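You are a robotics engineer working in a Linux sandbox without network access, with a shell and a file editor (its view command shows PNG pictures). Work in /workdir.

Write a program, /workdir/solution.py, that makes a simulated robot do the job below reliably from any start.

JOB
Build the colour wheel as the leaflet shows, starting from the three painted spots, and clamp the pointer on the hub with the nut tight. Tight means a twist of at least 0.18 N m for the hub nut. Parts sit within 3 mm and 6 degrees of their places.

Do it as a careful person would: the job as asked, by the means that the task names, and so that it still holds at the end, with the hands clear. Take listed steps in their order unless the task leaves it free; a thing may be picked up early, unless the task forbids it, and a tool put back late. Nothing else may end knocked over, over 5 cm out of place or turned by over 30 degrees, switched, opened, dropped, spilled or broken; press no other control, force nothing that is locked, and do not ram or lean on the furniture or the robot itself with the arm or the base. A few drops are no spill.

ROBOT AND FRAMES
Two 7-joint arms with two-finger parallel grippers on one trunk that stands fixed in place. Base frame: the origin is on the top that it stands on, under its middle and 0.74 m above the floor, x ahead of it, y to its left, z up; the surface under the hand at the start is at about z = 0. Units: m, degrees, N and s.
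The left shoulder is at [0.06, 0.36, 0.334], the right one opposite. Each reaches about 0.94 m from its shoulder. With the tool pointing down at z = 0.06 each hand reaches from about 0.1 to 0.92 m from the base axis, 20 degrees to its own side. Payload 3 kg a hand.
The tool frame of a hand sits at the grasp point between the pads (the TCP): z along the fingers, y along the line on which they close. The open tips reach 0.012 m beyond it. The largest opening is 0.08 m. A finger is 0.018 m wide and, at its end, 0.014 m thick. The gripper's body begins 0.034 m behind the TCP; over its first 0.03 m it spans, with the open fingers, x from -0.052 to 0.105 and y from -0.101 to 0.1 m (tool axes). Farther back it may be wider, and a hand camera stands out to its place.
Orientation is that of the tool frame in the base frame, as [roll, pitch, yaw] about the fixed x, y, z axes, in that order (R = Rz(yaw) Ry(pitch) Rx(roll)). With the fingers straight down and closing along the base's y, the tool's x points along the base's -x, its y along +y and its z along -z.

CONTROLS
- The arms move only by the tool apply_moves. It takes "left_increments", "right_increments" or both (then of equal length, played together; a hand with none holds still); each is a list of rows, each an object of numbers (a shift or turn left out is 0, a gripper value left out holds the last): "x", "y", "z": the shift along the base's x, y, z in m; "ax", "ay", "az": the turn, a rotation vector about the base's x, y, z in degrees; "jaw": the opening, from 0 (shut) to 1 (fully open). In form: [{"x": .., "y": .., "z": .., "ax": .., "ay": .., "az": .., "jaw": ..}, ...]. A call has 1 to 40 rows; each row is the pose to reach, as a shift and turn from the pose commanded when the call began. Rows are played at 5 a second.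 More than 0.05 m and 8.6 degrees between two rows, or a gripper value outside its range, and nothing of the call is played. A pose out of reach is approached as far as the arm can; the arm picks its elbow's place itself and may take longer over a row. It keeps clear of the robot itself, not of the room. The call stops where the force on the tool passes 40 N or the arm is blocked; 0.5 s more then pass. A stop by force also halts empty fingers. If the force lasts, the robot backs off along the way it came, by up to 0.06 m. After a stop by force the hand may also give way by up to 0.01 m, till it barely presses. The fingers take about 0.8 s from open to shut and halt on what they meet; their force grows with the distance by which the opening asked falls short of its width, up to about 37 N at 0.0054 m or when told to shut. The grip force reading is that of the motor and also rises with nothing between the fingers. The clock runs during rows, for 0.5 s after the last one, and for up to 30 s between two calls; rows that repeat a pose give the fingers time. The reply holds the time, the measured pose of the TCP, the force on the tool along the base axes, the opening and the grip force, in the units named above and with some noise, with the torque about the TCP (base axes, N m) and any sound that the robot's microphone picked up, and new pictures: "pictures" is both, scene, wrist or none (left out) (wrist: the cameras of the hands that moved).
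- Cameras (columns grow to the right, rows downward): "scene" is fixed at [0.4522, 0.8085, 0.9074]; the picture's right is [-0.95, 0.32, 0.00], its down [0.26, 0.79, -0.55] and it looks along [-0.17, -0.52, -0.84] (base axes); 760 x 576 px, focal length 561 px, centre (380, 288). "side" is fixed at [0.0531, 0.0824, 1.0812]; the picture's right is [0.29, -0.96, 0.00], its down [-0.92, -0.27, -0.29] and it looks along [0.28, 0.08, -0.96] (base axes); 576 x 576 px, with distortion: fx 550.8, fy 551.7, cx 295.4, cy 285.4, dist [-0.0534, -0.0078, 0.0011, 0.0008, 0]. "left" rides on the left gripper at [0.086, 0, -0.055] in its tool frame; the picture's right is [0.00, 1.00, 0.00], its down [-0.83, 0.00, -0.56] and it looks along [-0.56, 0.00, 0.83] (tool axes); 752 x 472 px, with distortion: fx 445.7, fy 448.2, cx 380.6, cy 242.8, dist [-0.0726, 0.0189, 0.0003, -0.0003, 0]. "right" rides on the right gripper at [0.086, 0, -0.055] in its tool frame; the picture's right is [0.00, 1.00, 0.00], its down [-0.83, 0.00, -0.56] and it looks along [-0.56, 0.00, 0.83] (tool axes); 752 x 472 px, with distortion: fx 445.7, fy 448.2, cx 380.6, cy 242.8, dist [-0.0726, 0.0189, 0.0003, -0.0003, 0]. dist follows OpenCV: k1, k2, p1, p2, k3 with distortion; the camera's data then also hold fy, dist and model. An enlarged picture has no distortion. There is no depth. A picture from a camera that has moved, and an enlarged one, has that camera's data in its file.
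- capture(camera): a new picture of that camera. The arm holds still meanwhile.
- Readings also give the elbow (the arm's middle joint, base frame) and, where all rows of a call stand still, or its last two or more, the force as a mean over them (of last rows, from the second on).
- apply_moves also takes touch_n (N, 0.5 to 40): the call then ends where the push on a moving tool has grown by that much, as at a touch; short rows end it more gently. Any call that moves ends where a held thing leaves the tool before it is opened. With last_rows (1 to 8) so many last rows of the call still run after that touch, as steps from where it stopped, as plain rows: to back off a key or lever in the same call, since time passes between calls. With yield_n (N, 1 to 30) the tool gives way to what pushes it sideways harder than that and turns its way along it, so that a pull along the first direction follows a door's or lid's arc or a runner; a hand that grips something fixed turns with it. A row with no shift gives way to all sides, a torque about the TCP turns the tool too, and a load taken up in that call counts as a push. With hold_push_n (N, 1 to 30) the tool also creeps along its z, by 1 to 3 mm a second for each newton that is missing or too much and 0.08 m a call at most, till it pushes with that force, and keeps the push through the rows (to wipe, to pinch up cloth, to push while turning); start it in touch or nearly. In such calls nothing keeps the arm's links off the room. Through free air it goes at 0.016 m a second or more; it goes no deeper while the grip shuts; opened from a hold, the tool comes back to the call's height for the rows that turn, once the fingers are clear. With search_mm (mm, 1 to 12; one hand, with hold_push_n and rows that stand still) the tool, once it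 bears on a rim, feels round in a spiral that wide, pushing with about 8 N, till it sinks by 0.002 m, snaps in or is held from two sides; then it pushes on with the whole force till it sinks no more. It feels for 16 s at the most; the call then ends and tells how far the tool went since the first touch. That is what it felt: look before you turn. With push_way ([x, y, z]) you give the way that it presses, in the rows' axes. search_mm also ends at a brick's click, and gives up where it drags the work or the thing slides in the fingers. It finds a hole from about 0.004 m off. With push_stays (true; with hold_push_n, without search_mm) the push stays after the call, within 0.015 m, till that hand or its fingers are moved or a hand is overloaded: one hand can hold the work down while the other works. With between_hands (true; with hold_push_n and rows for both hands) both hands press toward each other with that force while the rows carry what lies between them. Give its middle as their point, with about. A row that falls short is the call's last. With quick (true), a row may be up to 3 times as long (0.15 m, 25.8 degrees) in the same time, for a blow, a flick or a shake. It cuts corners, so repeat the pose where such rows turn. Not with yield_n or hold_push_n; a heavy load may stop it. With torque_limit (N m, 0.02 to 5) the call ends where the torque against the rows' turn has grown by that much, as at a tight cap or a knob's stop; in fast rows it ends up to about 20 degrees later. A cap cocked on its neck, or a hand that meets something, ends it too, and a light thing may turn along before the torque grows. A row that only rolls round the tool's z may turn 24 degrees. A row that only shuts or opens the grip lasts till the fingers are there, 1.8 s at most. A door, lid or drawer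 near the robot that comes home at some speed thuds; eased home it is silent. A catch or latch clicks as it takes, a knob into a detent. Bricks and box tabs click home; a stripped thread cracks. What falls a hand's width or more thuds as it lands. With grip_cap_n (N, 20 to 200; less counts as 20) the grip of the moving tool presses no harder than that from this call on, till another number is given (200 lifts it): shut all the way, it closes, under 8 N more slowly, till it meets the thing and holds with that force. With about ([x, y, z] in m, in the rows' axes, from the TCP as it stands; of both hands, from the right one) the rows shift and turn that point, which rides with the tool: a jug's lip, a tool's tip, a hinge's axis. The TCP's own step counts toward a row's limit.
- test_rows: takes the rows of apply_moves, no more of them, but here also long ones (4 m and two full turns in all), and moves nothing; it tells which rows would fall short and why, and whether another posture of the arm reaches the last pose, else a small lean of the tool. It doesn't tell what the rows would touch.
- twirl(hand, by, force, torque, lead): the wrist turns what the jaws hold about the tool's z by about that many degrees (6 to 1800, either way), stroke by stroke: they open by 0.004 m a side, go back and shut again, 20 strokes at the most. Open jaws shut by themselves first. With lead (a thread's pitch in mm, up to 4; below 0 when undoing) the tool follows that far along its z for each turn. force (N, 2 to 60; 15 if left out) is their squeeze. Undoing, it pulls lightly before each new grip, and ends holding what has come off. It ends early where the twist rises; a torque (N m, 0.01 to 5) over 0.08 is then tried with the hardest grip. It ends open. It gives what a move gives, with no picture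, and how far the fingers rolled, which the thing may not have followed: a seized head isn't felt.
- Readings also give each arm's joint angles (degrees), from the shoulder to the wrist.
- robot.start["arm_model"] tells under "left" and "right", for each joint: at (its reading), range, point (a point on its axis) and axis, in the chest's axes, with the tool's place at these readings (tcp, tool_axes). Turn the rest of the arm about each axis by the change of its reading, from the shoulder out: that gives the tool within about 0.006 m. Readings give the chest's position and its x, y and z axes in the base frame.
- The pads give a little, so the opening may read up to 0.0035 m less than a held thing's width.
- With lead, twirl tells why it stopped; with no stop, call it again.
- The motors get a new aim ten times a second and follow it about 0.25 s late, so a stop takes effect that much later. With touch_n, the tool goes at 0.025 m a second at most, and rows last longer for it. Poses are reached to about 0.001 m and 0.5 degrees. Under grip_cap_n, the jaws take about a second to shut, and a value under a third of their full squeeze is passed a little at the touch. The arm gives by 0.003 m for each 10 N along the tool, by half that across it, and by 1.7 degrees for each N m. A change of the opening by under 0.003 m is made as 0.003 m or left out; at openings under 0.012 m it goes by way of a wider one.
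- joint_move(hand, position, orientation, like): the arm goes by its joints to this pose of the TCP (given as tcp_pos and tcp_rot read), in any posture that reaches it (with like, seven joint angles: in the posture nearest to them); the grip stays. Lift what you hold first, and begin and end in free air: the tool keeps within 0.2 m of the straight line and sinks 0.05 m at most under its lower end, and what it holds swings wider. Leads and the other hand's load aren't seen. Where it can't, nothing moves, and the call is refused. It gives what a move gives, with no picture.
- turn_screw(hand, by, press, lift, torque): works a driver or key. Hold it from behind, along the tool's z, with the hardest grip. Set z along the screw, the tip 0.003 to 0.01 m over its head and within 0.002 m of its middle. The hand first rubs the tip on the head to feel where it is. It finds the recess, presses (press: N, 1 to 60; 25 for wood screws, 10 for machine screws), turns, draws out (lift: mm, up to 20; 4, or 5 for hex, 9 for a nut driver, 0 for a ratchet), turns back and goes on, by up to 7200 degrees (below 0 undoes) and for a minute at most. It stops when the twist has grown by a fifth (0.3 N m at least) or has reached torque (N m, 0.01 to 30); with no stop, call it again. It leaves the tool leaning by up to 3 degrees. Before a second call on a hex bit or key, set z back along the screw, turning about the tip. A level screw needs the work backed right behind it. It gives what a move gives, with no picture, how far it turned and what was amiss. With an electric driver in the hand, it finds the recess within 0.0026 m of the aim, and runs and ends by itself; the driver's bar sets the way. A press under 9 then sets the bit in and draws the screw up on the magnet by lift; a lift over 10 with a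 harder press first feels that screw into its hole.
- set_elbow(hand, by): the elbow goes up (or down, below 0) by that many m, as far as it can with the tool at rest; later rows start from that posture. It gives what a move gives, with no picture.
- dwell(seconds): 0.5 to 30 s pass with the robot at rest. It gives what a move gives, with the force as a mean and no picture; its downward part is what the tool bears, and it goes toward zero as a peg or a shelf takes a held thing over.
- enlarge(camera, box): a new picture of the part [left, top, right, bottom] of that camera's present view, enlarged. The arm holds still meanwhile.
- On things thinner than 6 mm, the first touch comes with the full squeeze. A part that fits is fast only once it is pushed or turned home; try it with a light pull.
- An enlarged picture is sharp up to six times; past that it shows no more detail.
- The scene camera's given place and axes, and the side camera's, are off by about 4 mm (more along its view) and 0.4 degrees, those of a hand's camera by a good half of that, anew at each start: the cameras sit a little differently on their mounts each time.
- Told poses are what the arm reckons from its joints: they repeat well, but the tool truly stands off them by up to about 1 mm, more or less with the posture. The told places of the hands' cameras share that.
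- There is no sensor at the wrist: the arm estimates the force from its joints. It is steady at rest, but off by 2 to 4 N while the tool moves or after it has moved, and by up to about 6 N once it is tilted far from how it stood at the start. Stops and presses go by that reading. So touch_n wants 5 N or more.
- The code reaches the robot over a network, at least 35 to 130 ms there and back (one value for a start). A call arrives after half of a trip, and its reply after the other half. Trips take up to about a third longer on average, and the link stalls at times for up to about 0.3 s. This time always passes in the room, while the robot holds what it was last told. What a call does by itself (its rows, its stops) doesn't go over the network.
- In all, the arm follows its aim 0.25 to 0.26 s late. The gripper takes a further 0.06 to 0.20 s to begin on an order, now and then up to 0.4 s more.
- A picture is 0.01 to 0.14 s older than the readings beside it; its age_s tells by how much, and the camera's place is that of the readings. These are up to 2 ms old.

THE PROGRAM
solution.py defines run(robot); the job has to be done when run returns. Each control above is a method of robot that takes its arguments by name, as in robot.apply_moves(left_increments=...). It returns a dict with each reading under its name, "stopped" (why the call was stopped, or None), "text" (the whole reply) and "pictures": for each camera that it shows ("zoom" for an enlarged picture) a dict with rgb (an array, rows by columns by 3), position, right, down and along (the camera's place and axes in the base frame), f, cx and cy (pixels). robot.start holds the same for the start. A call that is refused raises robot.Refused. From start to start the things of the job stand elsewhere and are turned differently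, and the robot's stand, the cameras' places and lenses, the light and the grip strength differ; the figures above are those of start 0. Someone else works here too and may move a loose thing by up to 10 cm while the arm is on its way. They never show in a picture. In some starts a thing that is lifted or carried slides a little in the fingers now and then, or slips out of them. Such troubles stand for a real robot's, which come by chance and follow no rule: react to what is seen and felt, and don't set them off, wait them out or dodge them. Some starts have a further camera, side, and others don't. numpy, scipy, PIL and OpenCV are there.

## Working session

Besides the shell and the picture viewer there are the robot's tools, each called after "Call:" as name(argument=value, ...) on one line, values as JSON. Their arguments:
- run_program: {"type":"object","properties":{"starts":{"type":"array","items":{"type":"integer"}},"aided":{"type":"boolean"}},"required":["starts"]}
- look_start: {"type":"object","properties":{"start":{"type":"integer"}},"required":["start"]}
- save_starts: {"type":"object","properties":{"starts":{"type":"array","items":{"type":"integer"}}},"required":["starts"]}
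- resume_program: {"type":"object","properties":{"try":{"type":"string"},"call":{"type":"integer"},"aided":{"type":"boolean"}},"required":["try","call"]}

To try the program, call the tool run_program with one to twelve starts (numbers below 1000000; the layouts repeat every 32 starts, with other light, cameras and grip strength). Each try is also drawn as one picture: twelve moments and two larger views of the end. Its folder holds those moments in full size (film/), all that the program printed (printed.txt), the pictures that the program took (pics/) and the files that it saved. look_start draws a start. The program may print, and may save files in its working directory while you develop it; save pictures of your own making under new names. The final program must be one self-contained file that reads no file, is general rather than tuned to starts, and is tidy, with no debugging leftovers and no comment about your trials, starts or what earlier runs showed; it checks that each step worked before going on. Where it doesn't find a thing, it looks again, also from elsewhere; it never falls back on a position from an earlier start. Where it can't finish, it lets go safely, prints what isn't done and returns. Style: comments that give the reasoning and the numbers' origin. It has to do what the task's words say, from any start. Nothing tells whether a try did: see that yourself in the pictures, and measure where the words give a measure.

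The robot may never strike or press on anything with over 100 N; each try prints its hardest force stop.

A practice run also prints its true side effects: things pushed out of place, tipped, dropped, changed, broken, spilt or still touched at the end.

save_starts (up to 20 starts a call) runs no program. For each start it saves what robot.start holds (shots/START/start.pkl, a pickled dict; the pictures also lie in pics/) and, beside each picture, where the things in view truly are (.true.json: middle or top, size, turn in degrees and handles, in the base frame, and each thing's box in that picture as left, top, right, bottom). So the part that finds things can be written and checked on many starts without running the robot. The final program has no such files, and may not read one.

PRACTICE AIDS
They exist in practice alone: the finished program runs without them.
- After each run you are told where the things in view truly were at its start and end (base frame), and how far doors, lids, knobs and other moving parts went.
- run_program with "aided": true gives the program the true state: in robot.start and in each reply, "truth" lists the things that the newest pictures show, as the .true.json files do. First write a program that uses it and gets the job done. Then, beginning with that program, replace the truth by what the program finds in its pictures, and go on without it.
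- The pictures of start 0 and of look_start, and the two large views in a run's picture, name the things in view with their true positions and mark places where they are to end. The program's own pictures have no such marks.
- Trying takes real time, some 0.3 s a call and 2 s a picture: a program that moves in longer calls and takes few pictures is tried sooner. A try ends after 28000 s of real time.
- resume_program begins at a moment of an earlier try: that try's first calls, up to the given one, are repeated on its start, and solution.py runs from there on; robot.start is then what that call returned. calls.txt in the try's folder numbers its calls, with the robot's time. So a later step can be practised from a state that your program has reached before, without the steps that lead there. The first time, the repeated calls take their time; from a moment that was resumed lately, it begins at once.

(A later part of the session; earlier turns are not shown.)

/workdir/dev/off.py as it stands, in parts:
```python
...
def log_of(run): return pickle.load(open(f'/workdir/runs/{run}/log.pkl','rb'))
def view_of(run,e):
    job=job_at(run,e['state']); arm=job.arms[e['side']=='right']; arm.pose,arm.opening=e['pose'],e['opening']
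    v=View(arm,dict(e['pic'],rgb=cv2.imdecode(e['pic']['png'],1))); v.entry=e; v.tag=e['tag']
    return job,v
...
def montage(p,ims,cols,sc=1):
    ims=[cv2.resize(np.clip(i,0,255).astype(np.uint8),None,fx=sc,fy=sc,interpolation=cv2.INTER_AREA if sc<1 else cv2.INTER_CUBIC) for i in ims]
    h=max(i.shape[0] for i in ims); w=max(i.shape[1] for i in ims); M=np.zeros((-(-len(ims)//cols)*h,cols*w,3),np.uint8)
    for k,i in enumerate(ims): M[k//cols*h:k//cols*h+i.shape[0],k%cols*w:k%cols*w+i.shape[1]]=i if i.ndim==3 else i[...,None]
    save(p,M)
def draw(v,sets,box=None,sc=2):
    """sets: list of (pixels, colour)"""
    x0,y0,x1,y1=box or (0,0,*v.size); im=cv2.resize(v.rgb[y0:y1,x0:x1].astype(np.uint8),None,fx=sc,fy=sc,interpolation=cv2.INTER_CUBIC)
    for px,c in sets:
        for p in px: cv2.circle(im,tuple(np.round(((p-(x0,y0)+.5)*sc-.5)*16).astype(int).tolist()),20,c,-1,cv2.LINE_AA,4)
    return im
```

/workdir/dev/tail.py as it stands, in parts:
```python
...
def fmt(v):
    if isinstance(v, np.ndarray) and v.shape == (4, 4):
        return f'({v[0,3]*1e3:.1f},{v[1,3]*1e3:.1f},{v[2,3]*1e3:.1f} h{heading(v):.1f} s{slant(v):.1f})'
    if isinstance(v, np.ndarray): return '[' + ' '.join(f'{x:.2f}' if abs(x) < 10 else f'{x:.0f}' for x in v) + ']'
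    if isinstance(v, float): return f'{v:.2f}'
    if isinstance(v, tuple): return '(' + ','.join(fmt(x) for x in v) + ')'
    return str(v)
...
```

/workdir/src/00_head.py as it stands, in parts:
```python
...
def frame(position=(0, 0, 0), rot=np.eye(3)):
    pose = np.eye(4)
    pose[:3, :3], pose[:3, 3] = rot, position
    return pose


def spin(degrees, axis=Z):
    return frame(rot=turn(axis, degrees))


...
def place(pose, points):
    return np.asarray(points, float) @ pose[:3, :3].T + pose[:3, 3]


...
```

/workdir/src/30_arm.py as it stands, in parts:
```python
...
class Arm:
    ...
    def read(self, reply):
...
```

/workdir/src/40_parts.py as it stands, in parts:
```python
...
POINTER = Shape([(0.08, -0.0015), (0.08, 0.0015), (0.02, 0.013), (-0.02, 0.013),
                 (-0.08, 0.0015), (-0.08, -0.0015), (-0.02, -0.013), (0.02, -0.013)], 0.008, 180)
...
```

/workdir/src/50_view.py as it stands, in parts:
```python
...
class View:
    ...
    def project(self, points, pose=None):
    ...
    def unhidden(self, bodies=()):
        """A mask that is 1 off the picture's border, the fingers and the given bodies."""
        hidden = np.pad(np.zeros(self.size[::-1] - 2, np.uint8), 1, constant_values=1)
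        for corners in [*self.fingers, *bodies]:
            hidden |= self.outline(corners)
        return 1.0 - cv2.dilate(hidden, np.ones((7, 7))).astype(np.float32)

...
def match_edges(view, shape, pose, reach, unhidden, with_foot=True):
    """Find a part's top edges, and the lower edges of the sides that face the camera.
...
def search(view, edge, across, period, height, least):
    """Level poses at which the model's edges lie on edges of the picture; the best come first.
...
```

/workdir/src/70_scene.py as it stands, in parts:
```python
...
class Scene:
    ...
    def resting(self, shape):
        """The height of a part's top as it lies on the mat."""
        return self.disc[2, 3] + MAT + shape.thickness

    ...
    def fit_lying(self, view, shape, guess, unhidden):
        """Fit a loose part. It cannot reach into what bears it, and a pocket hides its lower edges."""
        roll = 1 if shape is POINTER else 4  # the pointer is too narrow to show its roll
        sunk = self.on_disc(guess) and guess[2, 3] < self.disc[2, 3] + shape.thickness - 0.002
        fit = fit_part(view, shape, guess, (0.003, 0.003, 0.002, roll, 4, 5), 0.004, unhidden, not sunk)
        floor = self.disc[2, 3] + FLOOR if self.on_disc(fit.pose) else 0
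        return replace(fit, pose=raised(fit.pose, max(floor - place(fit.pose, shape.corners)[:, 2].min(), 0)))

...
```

```bash
cd /workdir && cat > dev/t23.py <<'EOF'
exec(open('dev/off.py').read())
ims=[]
for a in sys.argv[1:]:
  run,tags=a.split(':')
  for e in log_of(run):
    if e['tag'] not in tags.split(','): continue
    job,v=view_of(run,e); u=v.unhidden(); R=[]; exp=job.loose.get('pointer',frame((0.497,0.495,0.02)))
    for level in (0,0.004,0.008,0.013,0.022):
        gs=[g for g in search(v,POINTER.edge,POINTER.outward,180,job.resting(POINTER)+level,0.25) if np.linalg.norm((g-exp)[:2,3])<0.03][:2]
        for g,roll in itertools.product(gs,(0,-20,20,-40,40)):
            f=job.fit_lying(v,POINTER,g@spin(roll,X),u); R.append((f.quality*f.support,f,level,roll))
    R.sort(key=lambda r:-r[0]); print(run,e['tag'],fmt(exp))
    for s,f,level,roll in R[:4]+[r for r in R if r[3]==0][:2]: print(f'   lev{level*1e3:.0f} roll{roll} q{f.quality:.2f} n{f.support} {fmt(f.pose)} low {place(f.pose,POINTER.corners)[:,2].min()*1e3:.1f}')
    pose=R[0][1].pose; m=match_edges(v,POINTER,pose,0.001,u); v.rgb=255*(v.rgb/255)**0.6
    x,y=np.clip(v.project(pose[:3,3]),(170,170),(582,302)).astype(int); ims.append(draw(v,[(v.project(place(pose,POINTER.edge)),(0,0,255)),(m.pixels[m.telling],(255,0,0))],(x-170,y-170,x+170,y+170),1.2))
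montage('dev/o.png',ims,3)
EOF
python3 dev/t23.py 039_start29:389,394,401 039_start22:$(grep "pick name=pointer" runs/039_start22/notes.txt | cut -d' ' -f1) 039_start19:$(grep "pick name=pointer" runs/039_start19/notes.txt | cut -d' ' -f1| paste -sd,)
```

```text
039_start29 389 (497.3,495.2,29.2 h86.7 s15.7)
   lev22 roll40 q0.95 n118 (497.3,500.4,18.9 h89.9 s34.9) low 4.3
   lev8 roll40 q0.94 n117 (497.3,500.3,18.2 h90.0 s34.6) low 3.9
   lev13 roll40 q0.94 n117 (497.3,500.2,18.4 h90.0 s34.7) low 4.0
   lev0 roll40 q0.93 n116 (497.3,500.2,17.9 h90.0 s34.5) low 3.6
   lev22 roll0 q0.78 n62 (495.6,497.0,30.0 h89.4 s0.6) low 21.2
   lev8 roll0 q0.76 n61 (495.5,496.8,28.4 h89.5 s0.5) low 19.7
039_start29 394 (497.0,495.0,20.0 h0.0 s0.0)
   lev13 roll40 q0.90 n140 (497.4,499.6,18.5 h90.0 s36.7) low 3.8
   lev0 roll40 q0.89 n139 (497.4,499.5,17.0 h90.0 s36.4) low 2.5
   lev4 roll40 q0.89 n139 (497.4,499.5,17.4 h90.0 s36.5) low 2.8
   lev8 roll40 q0.89 n139 (497.4,499.6,17.9 h90.0 s36.6) low 3.2
   lev22 roll0 q0.64 n64 (496.8,495.3,49.1 h91.1 s1.6) low 38.8
   lev13 roll0 q0.58 n58 (496.6,494.9,45.4 h90.9 s1.1) low 35.8
039_start29 401 (497.4,495.4,29.5 h86.7 s15.9)
   lev0 roll40 q1.00 n101 (497.3,499.9,18.7 h89.9 s33.5) low 4.6
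   lev8 roll40 q1.00 n101 (497.4,500.2,18.8 h89.9 s33.9) low 4.7
   lev4 roll40 q1.00 n100 (497.3,500.0,18.7 h89.9 s33.6) low 4.6
   lev0 roll20 q0.99 n86 (496.8,498.6,16.6 h89.9 s27.6) low 3.3
   lev4 roll0 q0.69 n59 (497.1,494.3,18.7 h89.1 s2.3) low 7.7
   lev0 roll0 q0.66 n57 (497.1,493.7,18.4 h89.0 s2.4) low 7.3
039_start22 425 (475.6,529.9,19.4 h89.7 s0.9)
   lev13 roll20 q1.00 n111 (475.3,531.8,20.6 h90.1 s9.4) low 9.4
   lev8 roll-20 q0.93 n102 (474.7,530.2,22.8 h90.4 s15.0) low 10.5
   lev0 roll0 q0.95 n95 (475.1,531.6,19.2 h90.2 s1.2) low 9.6
   lev8 roll0 q0.95 n94 (475.1,531.4,19.6 h90.1 s1.5) low 9.6
   lev0 roll0 q0.95 n95 (475.1,531.6,19.2 h90.2 s1.2) low 9.6
   lev8 roll0 q0.95 n94 (475.1,531.4,19.6 h90.1 s1.5) low 9.6
039_start19 405 (440.9,561.6,19.8 h92.1 s0.7)
   lev22 roll20 q0.99 n109 (440.7,564.3,21.3 h91.8 s9.9) low 9.4
   lev8 roll0 q0.96 n96 (440.4,564.1,20.0 h91.9 s1.8) low 9.5
   lev4 roll0 q0.95 n95 (440.4,564.1,19.8 h91.9 s1.6) low 9.6
   lev13 roll0 q0.95 n95 (440.4,564.0,20.2 h91.9 s2.0) low 9.5
   lev8 roll0 q0.96 n96 (440.4,564.1,20.0 h91.9 s1.8) low 9.5
   lev4 roll0 q0.95 n95 (440.4,564.1,19.8 h91.9 s1.6) low 9.6
039_start19 467 (441.0,-4.3,22.6 h-0.5 s3.6)
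   lev0 roll0 q0.98 n90 (441.4,-3.6,12.7 h0.2 s0.4) low 4.2
   lev4 roll0 q0.98 n90 (441.4,-3.6,12.8 h0.2 s0.2) low 4.6
   lev8 roll0 q0.98 n90 (441.3,-3.6,13.0 h0.2 s0.1) low 5.0
   lev13 roll0 q0.98 n90 (441.3,-3.6,13.2 h0.2 s0.3) low 4.9
   lev0 roll0 q0.98 n90 (441.4,-3.6,12.7 h0.2 s0.4) low 4.2
   lev4 roll0 q0.98 n90 (441.4,-3.6,12.8 h0.2 s0.2) low 4.6
```

View /workdir/dev/o.png

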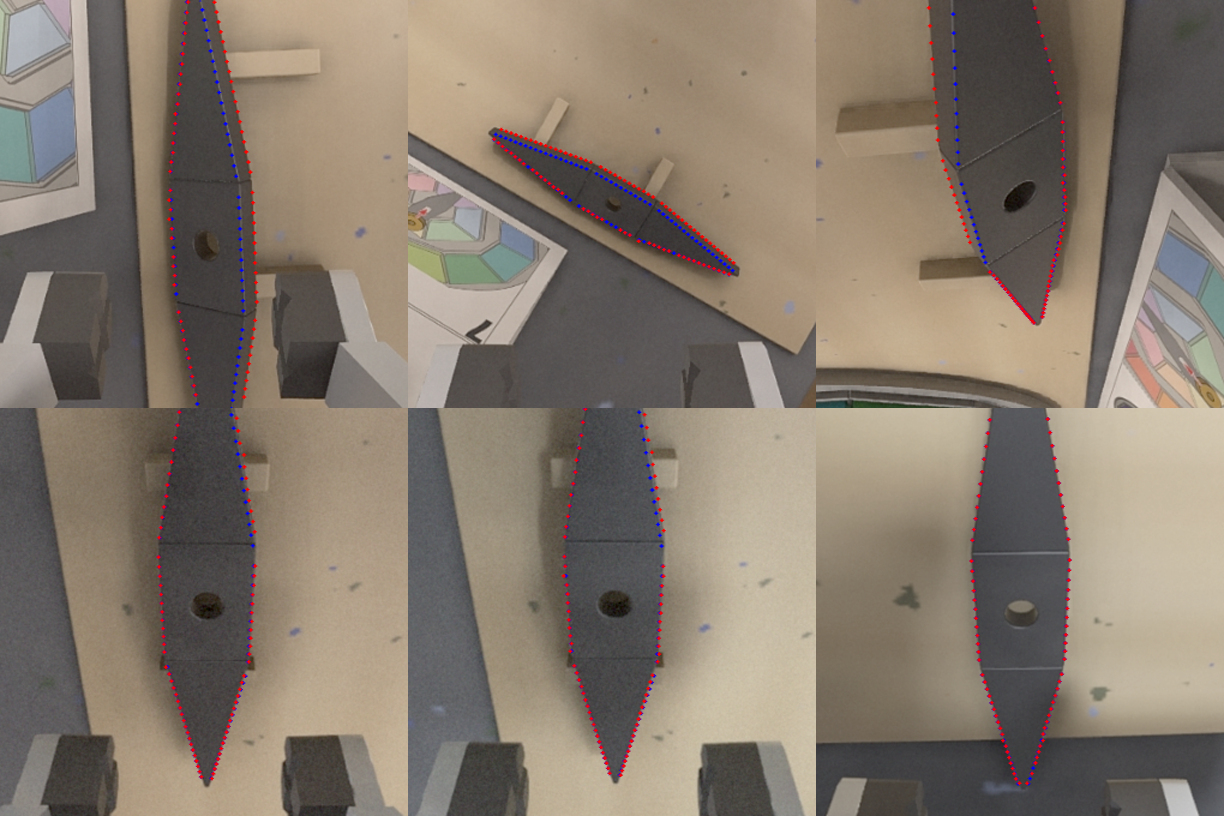

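```bash
cd /workdir && ls && wc -l src/*.py && cat src/00_head.py src/40_parts.py src/60_grips.py
```

```text
dev
pics
runs
shots
solution.py
src
start0
view
  106 src/00_head.py
   79 src/10_kin.py
   78 src/20_room.py
  222 src/30_arm.py
   86 src/40_parts.py
  291 src/50_view.py
   53 src/60_grips.py
  339 src/70_scene.py
  575 src/80_job.py
 1829 total
"""Build the colour wheel: 18 tiles into the disc's pockets, then the pointer and the nut.

All measuring is done with the hand cameras, by fitting models of the parts to the pictures.
Poses are 4 x 4 matrices in the base frame; lengths are in metres and angles in degrees.
"""
import itertools
from collections import Counter
from contextlib import suppress
from dataclasses import dataclass, replace

import cv2
import numpy as np
from scipy import ndimage
from scipy.optimize import least_squares, linear_sum_assignment
from scipy.spatial import ConvexHull
from scipy.spatial.transform import Rotation


class Stuck(Exception):
    """The job cannot be carried on; the message says why."""


class Setback(Exception):
    """A move or a grip did not work out: take stock and plan anew."""


# ---------------------------------------------------------------------------- geometry

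X, Y, Z = np.eye(3)
inv = np.linalg.inv


def unit(v):
    return v / np.maximum(np.linalg.norm(v, axis=-1, keepdims=True), 1e-12)


def dot(a, b):
    return np.sum(a * b, axis=-1)


def wrap(degrees, period=360.0):
    return (degrees + period / 2) % period - period / 2


def turn(axis, degrees):
    """Rotation matrices about one unit axis, for one angle or an array of them."""
    a = np.radians(np.asarray(degrees, float))[..., None, None]
    k = np.cross(np.eye(3), axis)
    return np.eye(3) + np.sin(a) * k + (1 - np.cos(a)) * (k @ k)


def angle_about(axis, a, b):
    """The turn about an axis that brings vector a round to vector b."""
    return np.degrees(np.arctan2(dot(axis, np.cross(a, b)),
                                 dot(a, b) - dot(axis, a) * dot(axis, b)))


def frame(position=(0, 0, 0), rot=np.eye(3)):
    pose = np.eye(4)
    pose[:3, :3], pose[:3, 3] = rot, position
    return pose


def spin(degrees, axis=Z):
    return frame(rot=turn(axis, degrees))


def screw(step):
    """The pose for a shift (first three numbers) and a rotation vector in degrees (last three)."""
    return frame(step[:3], cv2.Rodrigues(np.radians(step[3:6]))[0])


def unscrew(pose):
    return np.r_[pose[:3, 3], Rotation.from_matrix(pose[:3, :3]).as_rotvec(degrees=True)]


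def place(pose, points):
    return np.asarray(points, float) @ pose[:3, :3].T + pose[:3, 3]


def raised(pose, height):
    return frame(height * Z) @ pose


def heading(pose):
    return np.degrees(np.arctan2(pose[1, 0], pose[0, 0]))


def slant(pose):
    """How far a pose's z axis is from the vertical."""
    return np.degrees(np.arccos(min(abs(pose[2, 2]), 1.0)))


def distance(a, b):
    return np.linalg.norm(a[:3, 3] - b[:3, 3])


def ring(radius, count, start=0.0):
    """Corners of a regular polygon in the plane z = 0, anticlockwise."""
    return radius * turn(Z, start + np.arange(count) * 360 / count)[:, :, 0]


def lattice(xs, ys, zs):
    return np.array(list(itertools.product(xs, ys, zs)), float)


# ---------------------------------------------------------------------------- the parts

BEVEL = 0.00018


class Shape:
    """A flat part: an outline (anticlockwise, in the plane of its top face) and a thickness.

    collar is the lower piece of that thickness in which the part is narrower than its outline,
    and bore the radius of a hole in its middle.
    """

    def __init__(self, outline, thickness, period, spacing=0.003, collar=0.0, bore=0.0):
        self.top = np.c_[np.array(outline, float)[:, :2], np.zeros(len(outline))]
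        self.thickness = thickness
        self.period = period  # it looks the same after this turn
        self.corners = np.r_[self.top, self.top - thickness * Z]
        sides = np.roll(self.top, -1, 0) - self.top
        counts = np.maximum(np.linalg.norm(sides, axis=1) / spacing - 1, 0).round().astype(int)
        # Points along the top edges, each with the outward direction of its side.
        self.edge = np.concatenate([np.linspace(corner, corner + side, count + 2)[1:-1]
                                    for corner, side, count in zip(self.top, sides, counts)])
        self.outward = np.repeat(unit(np.cross(sides, Z)), counts, 0)
        # The edges are rounded, so they show this far inside the sharp outline.
        self.edge -= BEVEL * (self.outward + Z)
        self.foot = self.edge - (thickness - collar - 3 * BEVEL) * Z
        if bore:  # only its rim shows
            rim = ring(bore, 12)
            self.edge, self.foot = np.r_[self.edge, rim], np.r_[self.foot, rim]
            self.outward = np.r_[self.outward, -unit(rim)]


def trapezium(depth, long, short):
    """A tile, with x pointing to its long side, which faces outwards on the disc."""
    outline = [(depth, -long), (depth, long), (-depth, short), (-depth, -short)]
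    return Shape(np.array(outline) / 2, 0.013, 360)


HUE = trapezium(0.042, 0.0645, 0.042)
TINT = trapezium(0.031, 0.0647, 0.0289)
POINTER = Shape([(0.08, -0.0015), (0.08, 0.0015), (0.02, 0.013), (-0.02, 0.013),
                 (-0.08, 0.0015), (-0.08, -0.0015), (-0.02, -0.013), (0.02, -0.013)], 0.008, 180)
NUT = Shape(ring(0.014, 12, 15), 0.016, 30, 0.0018, 0.005, 0.0043)

LEAFLET = 0.42, 0.3  # an A3 sheet

# The disc's frame lies in the plane of the ribs' tops, with x towards the yellow spot.
DISC_RADIUS = 0.144
FLOOR, MAT = -0.0042, -0.0132  # heights of the pockets' floor and of the mat
RIB = 0.003                    # width of a rib
BOSS, STUD = (0.012, 0.0128), (0.004, 0.0348)  # radius and top
# The two rings of pockets: number of sides, and distances of the inner and outer rib's middle.
RINGS = {HUE: (12, 0.084, 0.13), TINT: (6, 0.027, 0.062)}


def rib_points():
    """Points along the middle of all ribs, away from the junctions, and directions across them."""
    points, across = [], []
    for sides, inner, outer in RINGS.values():
        half = np.pi / sides
        for out, corner in zip(ring(1, sides), ring(1, sides, 180 / sides)):
            for reach, count in ((outer, 7), (inner, 5)):
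                for share in np.linspace(-0.7, 0.7, count):
                    points.append(reach * (out + share * np.tan(half) * np.cross(Z, out)))
                    across.append(out)
            for share in np.linspace(0.2, 0.8, 6):
                points.append((inner + share * (outer - inner)) / np.cos(half) * corner)
                across.append(np.cross(Z, corner))
    return np.array(points), np.array(across)


RIB_POINTS, RIB_ACROSS = rib_points()


# Each part's shape and the hue angle (degrees) and saturation of its top under white light.
PARTS = {
    "yellow": (HUE, 51, 0.75), "yellow-orange": (HUE, 37, 0.68), "orange": (HUE, 20, 0.70),
    "red-orange": (HUE, 6, 0.70), "red": (HUE, -3, 0.74), "red-violet": (HUE, -34, 0.59),
    "violet": (HUE, -98, 0.58), "blue-violet": (HUE, -117, 0.55), "blue": (HUE, -136, 0.68),
    "blue-green": (HUE, -175, 0.6), "green": (HUE, 135, 0.6), "yellow-green": (HUE, 80, 0.6),
    "primrose": (TINT, 55, 0.31), "peach": (TINT, 26, 0.36), "rose": (TINT, -12, 0.40),
    "lilac": (TINT, -100, 0.28), "sky": (TINT, -145, 0.37), "mint": (TINT, 135, 0.28),
    "pointer": (POINTER, 0, 0.0), "nut": (NUT, 42, 0.67)}
SHAPES = {name: shape for name, (shape, _, _) in PARTS.items()}


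# ---------------------------------------------------------------------------- grips

@dataclass(eq=False)
class Grip:
    tool: np.ndarray  # the tool's pose in the part's frame
    width: float
    cost: float
    firm: bool        # on two parallel faces, near the middle: good enough to fit the part with


def grip_lines(shape):
    """Lines on which the fingers can close, as (direction, shifts of the line sideways, cost)."""
    ends = np.stack([shape.top, np.roll(shape.top, -1, 0)], 1)
    normals = unit(np.cross(ends[:, 1] - ends[:, 0], Z))
    for i, j in itertools.permutations(range(len(ends)), 2):
        low, high = np.sort(ends[[i, j]] @ np.cross(Z, normals[i]), 1).T
        if normals[i] @ normals[j] < -0.999 and high.min() - low.max() > 0.005:  # two parallel sides
            shifts = np.arange(-4, 5) * 0.006 if shape in RINGS else np.zeros(1)
            # At least 5 mm of each pad's 18 must bear.
            yield normals[i], shifts[(shifts > low.max() - 0.004) & (shifts < high.min() + 0.004)], 0
        # Two outermost corners will do to move a tile: the pads press along the line between them.
        closing = unit(shape.top[i] - shape.top[j])
        reach = shape.top @ closing
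        if shape in RINGS and reach.argmax() == i and reach.argmin() == j:
            yield closing, shape.top[i] @ np.cross(Z, closing) + np.array([0, -0.004, 0.004]), 60


def list_grips(shape, depth):
    """All grips on a part, the best first. The hand may lean about the line on which it closes.

    depth is how far the finger tips go down the sides where there is little room below.
    """
    grips = []
    for closing, shifts, extra in grip_lines(shape):
        sideways, reach = np.cross(Z, closing), shape.top @ closing
        for shift, lean in itertools.product(shifts, (0, -10, 10, -15, 15, -20, 20)):
            off = abs(shift - shifts.mean())
            firm = not extra and off < 0.013
            lowest = TIP * np.cos(np.radians(lean)) + 0.009 * abs(np.sin(np.radians(lean)))
            for k, down in enumerate([depth] if firm else [shape.thickness - 0.003, depth]):
                middle = shift * sideways + (reach.min() + reach.max()) / 2 * closing - down / 2 * Z
                tool = (frame(middle, np.array([sideways, closing, -Z]).T) @ spin(lean, Y)
                        @ frame((down / 2 - lowest) / np.cos(np.radians(lean)) * Z))
                grips.append(Grip(tool, np.ptp(reach), extra + 4000 * off + 3 * abs(lean) + 20 * k, firm))
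    return sorted(grips, key=lambda grip: grip.cost)


# A seated tile stands 8.8 mm above the ribs, so the tips may go 7 mm down its sides. On a tint
# they go less far, or the thick part of the inner finger would meet the stud.
GRIPS = {shape: list_grips(shape, depth)
         for shape, depth in ((HUE, 0.0065), (TINT, 0.0055), (POINTER, 0.007), (NUT, 0.008))}
```

```bash
cd /workdir && cat src/70_scene.py
```

```text
# ---------------------------------------------------------------------------- what lies where

# The leaflet's steps. The hues run round the disc in the order of PARTS, from yellow by way of
# red to blue, and each tint lies inside the hue that it is made from.
STEPS = (("yellow", "red", "blue"), ("orange", "violet", "green"),
         ("yellow-orange", "red-orange", "red-violet", "blue-violet", "blue-green", "yellow-green"),
         ("primrose", "peach", "rose", "lilac", "sky", "mint"), ("pointer",), ("nut",))
RIB_HEIGHT = 0.0174  # of the ribs' tops above the table: mat, disc and rib together
RESTS = 0.008        # height of the two rests that the pointer is laid out on
SURE = 0.82          # fit quality; a tile fitted the wrong way round reaches about 0.75
# What a part may lie on, as heights above the mat: the mat, a pocket, the ribs, seated tiles.
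LEVELS = (0.0, FLOOR - MAT, -MAT, FLOOR - MAT + HUE.thickness)


def places(sense):
    """Each part's pose in the disc's frame; sense is 1 where red lies anticlockwise of yellow."""
    found = {"pointer": frame((BOSS[1] + POINTER.thickness) * Z),
             "nut": frame((BOSS[1] + POINTER.thickness + NUT.thickness) * Z)}
    for shape, (sides, inner, outer) in RINGS.items():
        for k, name in enumerate(name for name in PARTS if SHAPES[name] is shape):
            found[name] = (spin(sense * k * 360 / sides)
                           @ frame(((inner + outer) / 2, 0, FLOOR + shape.thickness)))
    return found


def colour_miss(name, colour):
    """How unlike a part's colour a measured chroma is; up to about 3 for the part itself."""
    _, hue, saturation = PARTS[name]
    if saturation == 0:
        return abs(colour) / 0.1
    turned = wrap(np.degrees(np.angle(colour)) - hue)
    # Glare washes a colour out but keeps its hue.
    faded = np.log((abs(colour) + 0.02) / (saturation + 0.02))
    return np.hypot(turned / (2 + 1 / saturation), faded / 0.22)


def camera_over(point, height, yaw, tip):
    """The tool pose from which the camera sees a point; at tip = 34 the tool is upright."""
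    return frame(point) @ spin(yaw) @ spin(-tip, X) @ frame(height * Z) @ spin(180, X) @ inv(CAMERA)


class Scene:
    """What is known of the table, and the looking that keeps it up to date."""

    def __init__(self, robot):
        self.robot = robot
        self.arms = [Arm(robot, "left"), Arm(robot, "right")]
        self.busy = None     # the arm that is away from its resting place
        self.disc = None     # the disc's pose
        self.leaflet = None  # the leaflet's pose
        self.places = {}     # name: pose in the disc's frame where the part belongs
        self.loose = {}      # name: pose where it was last seen
        self.seated = {}     # name: pose in the disc's frame where it was put
        self.missed = Counter()  # name: searches of the whole table that did not find it

    def note(self, *a, **k):
        pass

    # ---- the room

    def room(self, arm, without=(), disc=None):
        """The obstacles for one arm. Till they are measured, leaflet and parts get a wide berth."""
        other = self.arms[arm is self.arms[0]]
        disc = self.disc if disc is None else disc
        room = MAST + FENCE + [arm.column] + other.as_obstacles()
        if self.leaflet is None:
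            sheet = np.r_[lattice([0.45], (-2, 2), [0]), lattice([0.6], (-2, 2), [0.3])]
        else:
            sheet = place(self.leaflet, lattice([0], np.array([-0.5, 0.5]) * LEAFLET[0], (0, LEAFLET[1])))
        back = sheet[:, 0].max() + 0.03  # the wall stands just behind the leaflet
        room += [Solid(np.r_[sheet, sheet * (0, 1, 1) + back * X, sheet * (0, 1, 0) + back * X], 0.005),
                 Solid(lattice((back, 2), (-2, 2), (-1, 2)))]
        if disc is None:
            return room + [Solid(lattice((-2, 2), (-2, 2), (-1, 0.06)))]
        room.append(Solid(lattice((-2, 2), (-2, 2), (-1, disc[2, 3] + MAT))))
        for radius, top in ((DISC_RADIUS, 0), BOSS, STUD):
            room.append(Solid(place(disc, np.r_[ring(radius, 24) + top * Z, ring(radius, 24) + MAT * Z])))
        parts = {**self.loose, **{name: disc @ pose for name, pose in self.seated.items()}}
        return room + [Solid(place(pose, SHAPES[name].corners))
                       for name, pose in parts.items() if name not in without]

    def go(self, arm, plans):
        """Move one arm, after sending the other to rest. Returns the index of the plan taken."""
        if self.busy not in (None, arm):
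            self.park(self.busy)
        self.busy = arm
        return arm.travel(self.room(arm), plans)

    def park(self, arm):
        """Rest an arm, raised and turned away from the work."""
        base, room = arm.chain.shoulder * (1, 1, 0), self.room(arm)
        poses = [frame(base) @ spin(away * np.sign(base[1])) @ frame((0.36, 0, 0.34)) @ DOWN
                 for away in range(70, 0, -15)]
        gaps = hand_clearance(room, poses, hand_points(FULL_JAW))
        if arm.travel(room, [(30 * k, [pose]) for k, pose in enumerate(poses) if gaps[k] > 0.015]) is None:
            raise Setback(f"the {arm.side} arm finds no way to its resting place")
        arm.rest, self.busy = arm.q, None

    def look_at(self, arm, point, height, yaws=range(0, 360, 30), tips=(0, 17, 34)):
        """A picture of a point from the handiest of several sides, or None if none is in reach."""
        tips = tips if arm.load is None else (34,)
        plans = [(tips.index(tip) * 20, [camera_over(point, height, yaw, tip)])
                 for yaw in yaws for tip in tips]
        return None if self.go(arm, plans) is None else arm.look()

    # ---- the disc

    def covers(self, view, without=None):
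        """The bodies that may hide the wheel in a view: the hub, its parts, and the hand's load."""
        bodies = [] if view.arm.load is None else [place(view.tool, view.arm.load)]
        if without == "nut":
            return bodies
        bodies += [place(self.disc, np.r_[ring(radius, 8) + top * Z, ring(radius, 8)])
                   for radius, top in (BOSS, STUD)[without == "pointer":]]
        return bodies + [place(self.disc @ pose, SHAPES[name].corners) for name, pose in self.seated.items()
                         if SHAPES[name] not in RINGS and name != without]

    def match_disc(self, view, disc, reach):
        """Matches of the ribs that are still to be seen, and of the tiles seated between them."""
        covers = self.covers(view)
        tiles = [(SHAPES[name], pose) for name, pose in self.seated.items() if SHAPES[name] in RINGS]
        bodies = [place(disc @ pose, shape.corners) for shape, pose in tiles]
        found = [match_ribs(view, disc, reach, view.unhidden(covers + bodies))]
        unhidden = view.unhidden(covers)
        for shape, pose in tiles:
            edges = match_edges(view, shape, disc @ pose, reach, unhidden, False)
            found.append(replace(edges, points=place(pose, edges.points)))
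        return Matches(view, *(np.concatenate([getattr(m, key) for m in found])
                               for key in ("points", "pixels", "normals")),
                       sum(m.sought for m in found), np.concatenate([m.telling for m in found]))

    def fit_disc(self, view, guess, slack=0.001):
        """The disc's pose as this view shows it, or None where it is not near the guess."""
        step = np.zeros(6)
        for reach in (3 * slack, 2 * slack, 0.0012, 0.0008):
            found = self.match_disc(view, guess @ screw(step), reach)
            if len(found.points) < 25:
                self.note("disc few", view, n=len(found.points))
                return None
            step = solve(lambda s: found.misses(guess @ screw(s)),
                         (slack, slack, slack / 2, 0.1, 0.1, 400 * slack), step)
        pose = guess @ screw(step)
        # Seated tiles lie up to 0.6 mm off the middle of their pockets.
        allowed = 1 + 0.0006 / view.pixel_size(pose[:3, 3]) * (found.points[:, 2] > 0.001)
        quality = found.confirmed(pose, allowed)
        self.note("disc", view, n=found.sought, q=quality, step=step * [1e3, 1e3, 1e3, 1, 1, 1])
        return pose if quality > 0.6 else None

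    def follow_disc(self, view, slack=0.001):
        """Take the disc's pose from the newest view, which shares the arm's present error."""
        pose = self.fit_disc(view, frame((*self.disc[:2, 3], RIB_HEIGHT)) @ spin(heading(self.disc)), slack)
        if pose is None:
            raise Setback("the disc is not where it was")
        self.disc = pose

    def search_disc(self, view):
        """Find the disc anew in a view. The three primaries tell its turn: their spots or tiles."""
        for guess in search(view, RIB_POINTS, RIB_ACROSS, 60, RIB_HEIGHT, 0.1)[:3]:
            options = []
            for sense, k in itertools.product((-1, 1), range(6)):
                disc, layout = guess @ spin(60 * k), self.places or places(sense)
                misses = []
                for name in STEPS[0]:
                    spot = disc @ layout[name] @ frame((0 if name in self.seated else -HUE.thickness) * Z)
                    points = place(spot, ring(0.015 if name in self.seated else 0.005, 12))
                    if view.shows(points, view.unhidden()).all():
                        colour = np.median(view.sample(view.project(points)[:, None]), (0, 1))
                        misses.append(abs(view.tone(colour) - 0.7 * np.exp(1j * np.radians(PARTS[name][1]))))
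                if len(misses) >= 2:
                    options.append((np.mean(misses), disc, layout))
            miss, disc, layout = min(options, key=lambda option: option[0], default=(1, None, None))
            before, self.disc = self.disc, disc
            self.disc = self.fit_disc(view, disc, 0.003) if miss < 0.35 else None
            if self.disc is not None:
                self.places = layout
                return True
            self.disc = before
        return False

    def find_disc(self, arm):
        """Look for the disc where it was, then all over the table in front of the robot."""
        spots = [] if self.disc is None else [(self.disc[:3, 3], 0.33)]
        for point, height in spots + [((0.33, y, 0), 0.45) for y in (0.25, 0, 0.5, -0.25)]:
            view = self.look_at(arm, point, height)
            if view and self.search_disc(view):
                return view
        raise Setback("the disc is not to be seen")

    def calibrate(self, arm):
        """Find how the camera really sits on the hand, and its white, from views of the disc.

        Views from all sides separate the camera's sideways offset from the disc's place, and
        views at two slants do so for the offset along the tool.
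        """
        views = [self.look_at(arm, self.disc[:3, 3], height, range(yaw - 30, yaw + 31, 15), tips)
                 for yaw, height, tips in ((90, 0.3, (0, 17)), (0, 0.2, (34, 17)), (270, 0.24, (0, 17, 34)),
                                           (180, 0.2, (34, 17)), (90, 0.17, (34,)))]
        views = [view for view in views if view]
        poses = [self.fit_disc(view, self.disc, 0.003) for view in views]
        found = [self.match_disc(v, pose, 0.001) for v, pose in zip(views, poses) if pose is not None]
        if len(found) < max(len(views) - 1, 3):
            raise Setback(f"the {arm.side} camera gets too few good views of the disc")
        level = frame((*self.disc[:2, 3], RIB_HEIGHT)) @ spin(heading(self.disc))
        # Unknowns: the disc, the mount, and for each view the arm's own error of about 0.3 mm.
        x = solve(lambda x: np.concatenate([
            m.misses(frame(x[12 + 3 * k:15 + 3 * k]) @ level @ screw(x[:6]), m.view.told @ screw(x[6:12]))
            for k, m in enumerate(found)]),
            [0.005, 0.005, 0.0004, 0.05, 0.05, 1, 0.003, 0.003, 0.005] + [0.3] * 3 + [0.0003] * 3 * len(found),
            noise=0.3)
        self.disc, arm.mount = level @ screw(x[:6]), x[6:12]
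        self.note("mount", None, n=len(found), mount=arm.mount * [1e3, 1e3, 1e3, 1, 1, 1], disc=unscrew(self.disc) * [1e3, 1e3, 1e3, 1, 1, 1])
        grey = np.concatenate([m.view.sample(m.pixels[:, None])[:, 0] for m in found])
        arm.white = np.median(grey[grey.max(1) < 245], 0)

    def proud(self, view, name, close=False):
        """How far a part's highest corner stands above its place; infinite if it is not there.

        The height shows only from close by.
        """
        shape, goal = SHAPES[name], self.disc @ self.seated[name]
        play, twist = (0.001, 2) if shape in RINGS else (0.0004, 15 if shape is NUT else 4)
        rise, tip = (0.002, 3 if shape in RINGS else 1) if close else (0.0002, 0.1)
        fit = fit_part(view, shape, goal, (play, play, rise, tip, tip, twist), 0.003,
                       view.unhidden(self.covers(view, name)), False)
        off = inv(goal) @ fit.pose
        lift = (place(off, shape.top) - shape.top)[:, 2].max()
        self.note("check", view, name=name, q=fit.quality, pose=fit.pose, lift=lift * 1e3, d=unscrew(off) * [1e3, 1e3, 1e3, 1, 1, 1], close=close)
        there = (fit.quality > 0.6 and np.linalg.norm(off[:2, 3]) < 0.0025
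                 and (shape is NUT or abs(heading(off)) < 5))
        return lift if there else np.inf

    def sits(self, arm, name):
        """Whether the part that the hand has just left lies flat in its place.

        One picture gives the height to about 1 mm, so in doubt one from another side is added.
        """
        view = arm.look()
        self.follow_disc(view, 0.002)
        heights = [self.proud(view, name, True)]
        if heights[0] > 0.002:
            yaws = heading(view.pose) + np.array([180, 140, -140, 100, -100, 60, -60])
            if view := self.look_at(arm, (self.disc @ self.seated[name])[:3, 3], 0.15, yaws, (34,)):
                self.follow_disc(view, 0.002)
                heights.append(self.proud(view, name, True))
        heights = [height for height in heights if height < np.inf]
        return bool(heights) and np.mean(heights) < 0.0027  # caught on a rib, a corner is 4.2 mm too high

    # ---- the loose parts

    def resting(self, shape):
        """The height of a part's top as it lies on the mat."""
        return self.disc[2, 3] + MAT + shape.thickness

    def on_disc(self, pose):
        return np.linalg.norm((pose - self.disc)[:2, 3]) < DISC_RADIUS

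    def fit_lying(self, view, shape, guess, unhidden):
        """Fit a loose part. It cannot reach into what bears it, and a pocket hides its lower edges."""
        roll = 1 if shape is POINTER else 4  # the pointer is too narrow to show its roll
        sunk = self.on_disc(guess) and guess[2, 3] < self.disc[2, 3] + shape.thickness - 0.002
        fit = fit_part(view, shape, guess, (0.003, 0.003, 0.002, roll, 4, 5), 0.004, unhidden, not sunk)
        floor = self.disc[2, 3] + FLOOR if self.on_disc(fit.pose) else 0
        return replace(fit, pose=raised(fit.pose, max(floor - place(fit.pose, shape.corners)[:, 2].min(), 0)))

    def notice(self, views, levels=(None,), names=PARTS):
        """Look for the parts in some views and record where they lie. Returns the names found.

        Where no levels are given, the parts are taken to lie on the mat, the pointer on its rests.
        """
        seen = []
        shapes = [shape for shape in GRIPS if any(SHAPES[name] is shape for name in set(names) - set(self.seated))]
        for view, shape, level in itertools.product(views, shapes, levels):
            unhidden = view.unhidden()
            level = RESTS * (shape is POINTER) if level is None else level
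            kin = [name for name in PARTS if SHAPES[name] is shape]
            for guess in search(view, shape.edge, shape.outward, shape.period,
                                self.resting(shape) + level, 0.35)[:40]:
                colour = view.colour(shape, guess, unhidden)
                tone = view.tone(colour)
                if (min(colour_miss(name, tone) for name in kin) > 4
                        or shape is POINTER and colour.max() > 0.7 * view.arm.white.max()
                        or shape is NUT and self.on_mark(guess)):
                    continue
                fit = self.fit_lying(view, shape, guess, unhidden)
                share = view.shows(place(fit.pose, shape.edge), unhidden).mean()
                if fit.quality > SURE and share > 0.7:
                    seen.append((fit.quality + 0.2 * share, shape, fit.pose, tone))
        distinct = []
        for item in sorted(seen, key=lambda item: -item[0]):
            if all(np.linalg.norm((item[2] - other[2])[:2, 3]) > 0.02 for other in distinct):
                distinct.append(item)
        # Each name goes to one thing only; nearness to its last place settles close colours.
        known = {**self.loose, **{name: self.disc @ pose for name, pose in self.seated.items()}}
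        cost = np.array([[colour_miss(name, tone) - 2 * (name in known and distance(known[name], pose) < 0.02)
                          if SHAPES[name] is shape else 99 for name in PARTS]
                         for _, shape, pose, tone in distinct]).reshape(-1, len(PARTS))
        found = []
        for i, j in zip(*linear_sum_assignment(np.minimum(cost, 5))):
            name = list(PARTS)[j]
            if cost[i, j] < 4 and name not in self.seated:
                self.loose[name] = distinct[i][2]
                found.append(name)
                self.note("part", None, name=name, pose=distinct[i][2], cost=cost[i, j], q=distinct[i][0], tone=(np.degrees(np.angle(distinct[i][3])), abs(distinct[i][3])))
        return found

    def on_mark(self, pose):
        """The boss and the painted spots are as round and as wide as the nut."""
        marks = [self.disc] + [self.disc @ self.places[name] for name in STEPS[0]]
        return any(np.linalg.norm((pose - mark)[:2, 3]) < 0.01 for mark in marks)

    def hunt(self, name, last=None):
        """Look for a part from above: round where it was last, then over the whole table."""
        spots = [self.disc[:3, 3] + (x, y, 0) for y in (0.3, 0, -0.3, 0.5, -0.5) for x in (-0.1, 0.08)]
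        if last is not None:
            last = np.r_[last[:2], self.disc[2, 3]]
            spots = [last] + sorted(spots, key=lambda spot: np.linalg.norm(spot - last))
        self.loose.pop(name, None)
        for spot in spots:
            nearer = sorted(self.arms, key=lambda arm: abs(np.linalg.norm(spot - arm.chain.shoulder) - 0.6))
            view = self.look_at(nearer[0], spot, 0.3) or self.look_at(nearer[1], spot, 0.3)
            if view and (name in self.notice([view]) or name in self.notice([view], LEVELS, [name])):
                return
        self.missed[name] += 1
        raise (Setback if self.missed[name] < 3 else Stuck)(f"the {name} is not to be found")

    def survey(self):
        """Find the disc, calibrate both cameras on it, and find the leaflet and the parts."""
        views = [self.find_disc(self.arms[0])]
        for arm, side in zip(self.arms, (1, -1)):
            self.calibrate(arm)
            if self.leaflet is None:
                views.append(self.look_at(arm, self.disc[:3, 3] + 0.2 * X, 0.42, (90, 75, 105), (34, 17)))
                self.leaflet = find_leaflet([view for view in views if view], self.disc)
                self.note("leaflet", None, pose=self.leaflet)
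            views += [self.look_at(arm, self.disc[:3, 3] + (x, side * 0.3, 0), 0.36, (90, 270))
                      for x in (0.06, -0.08)]
        self.notice([view for view in views if view])
```

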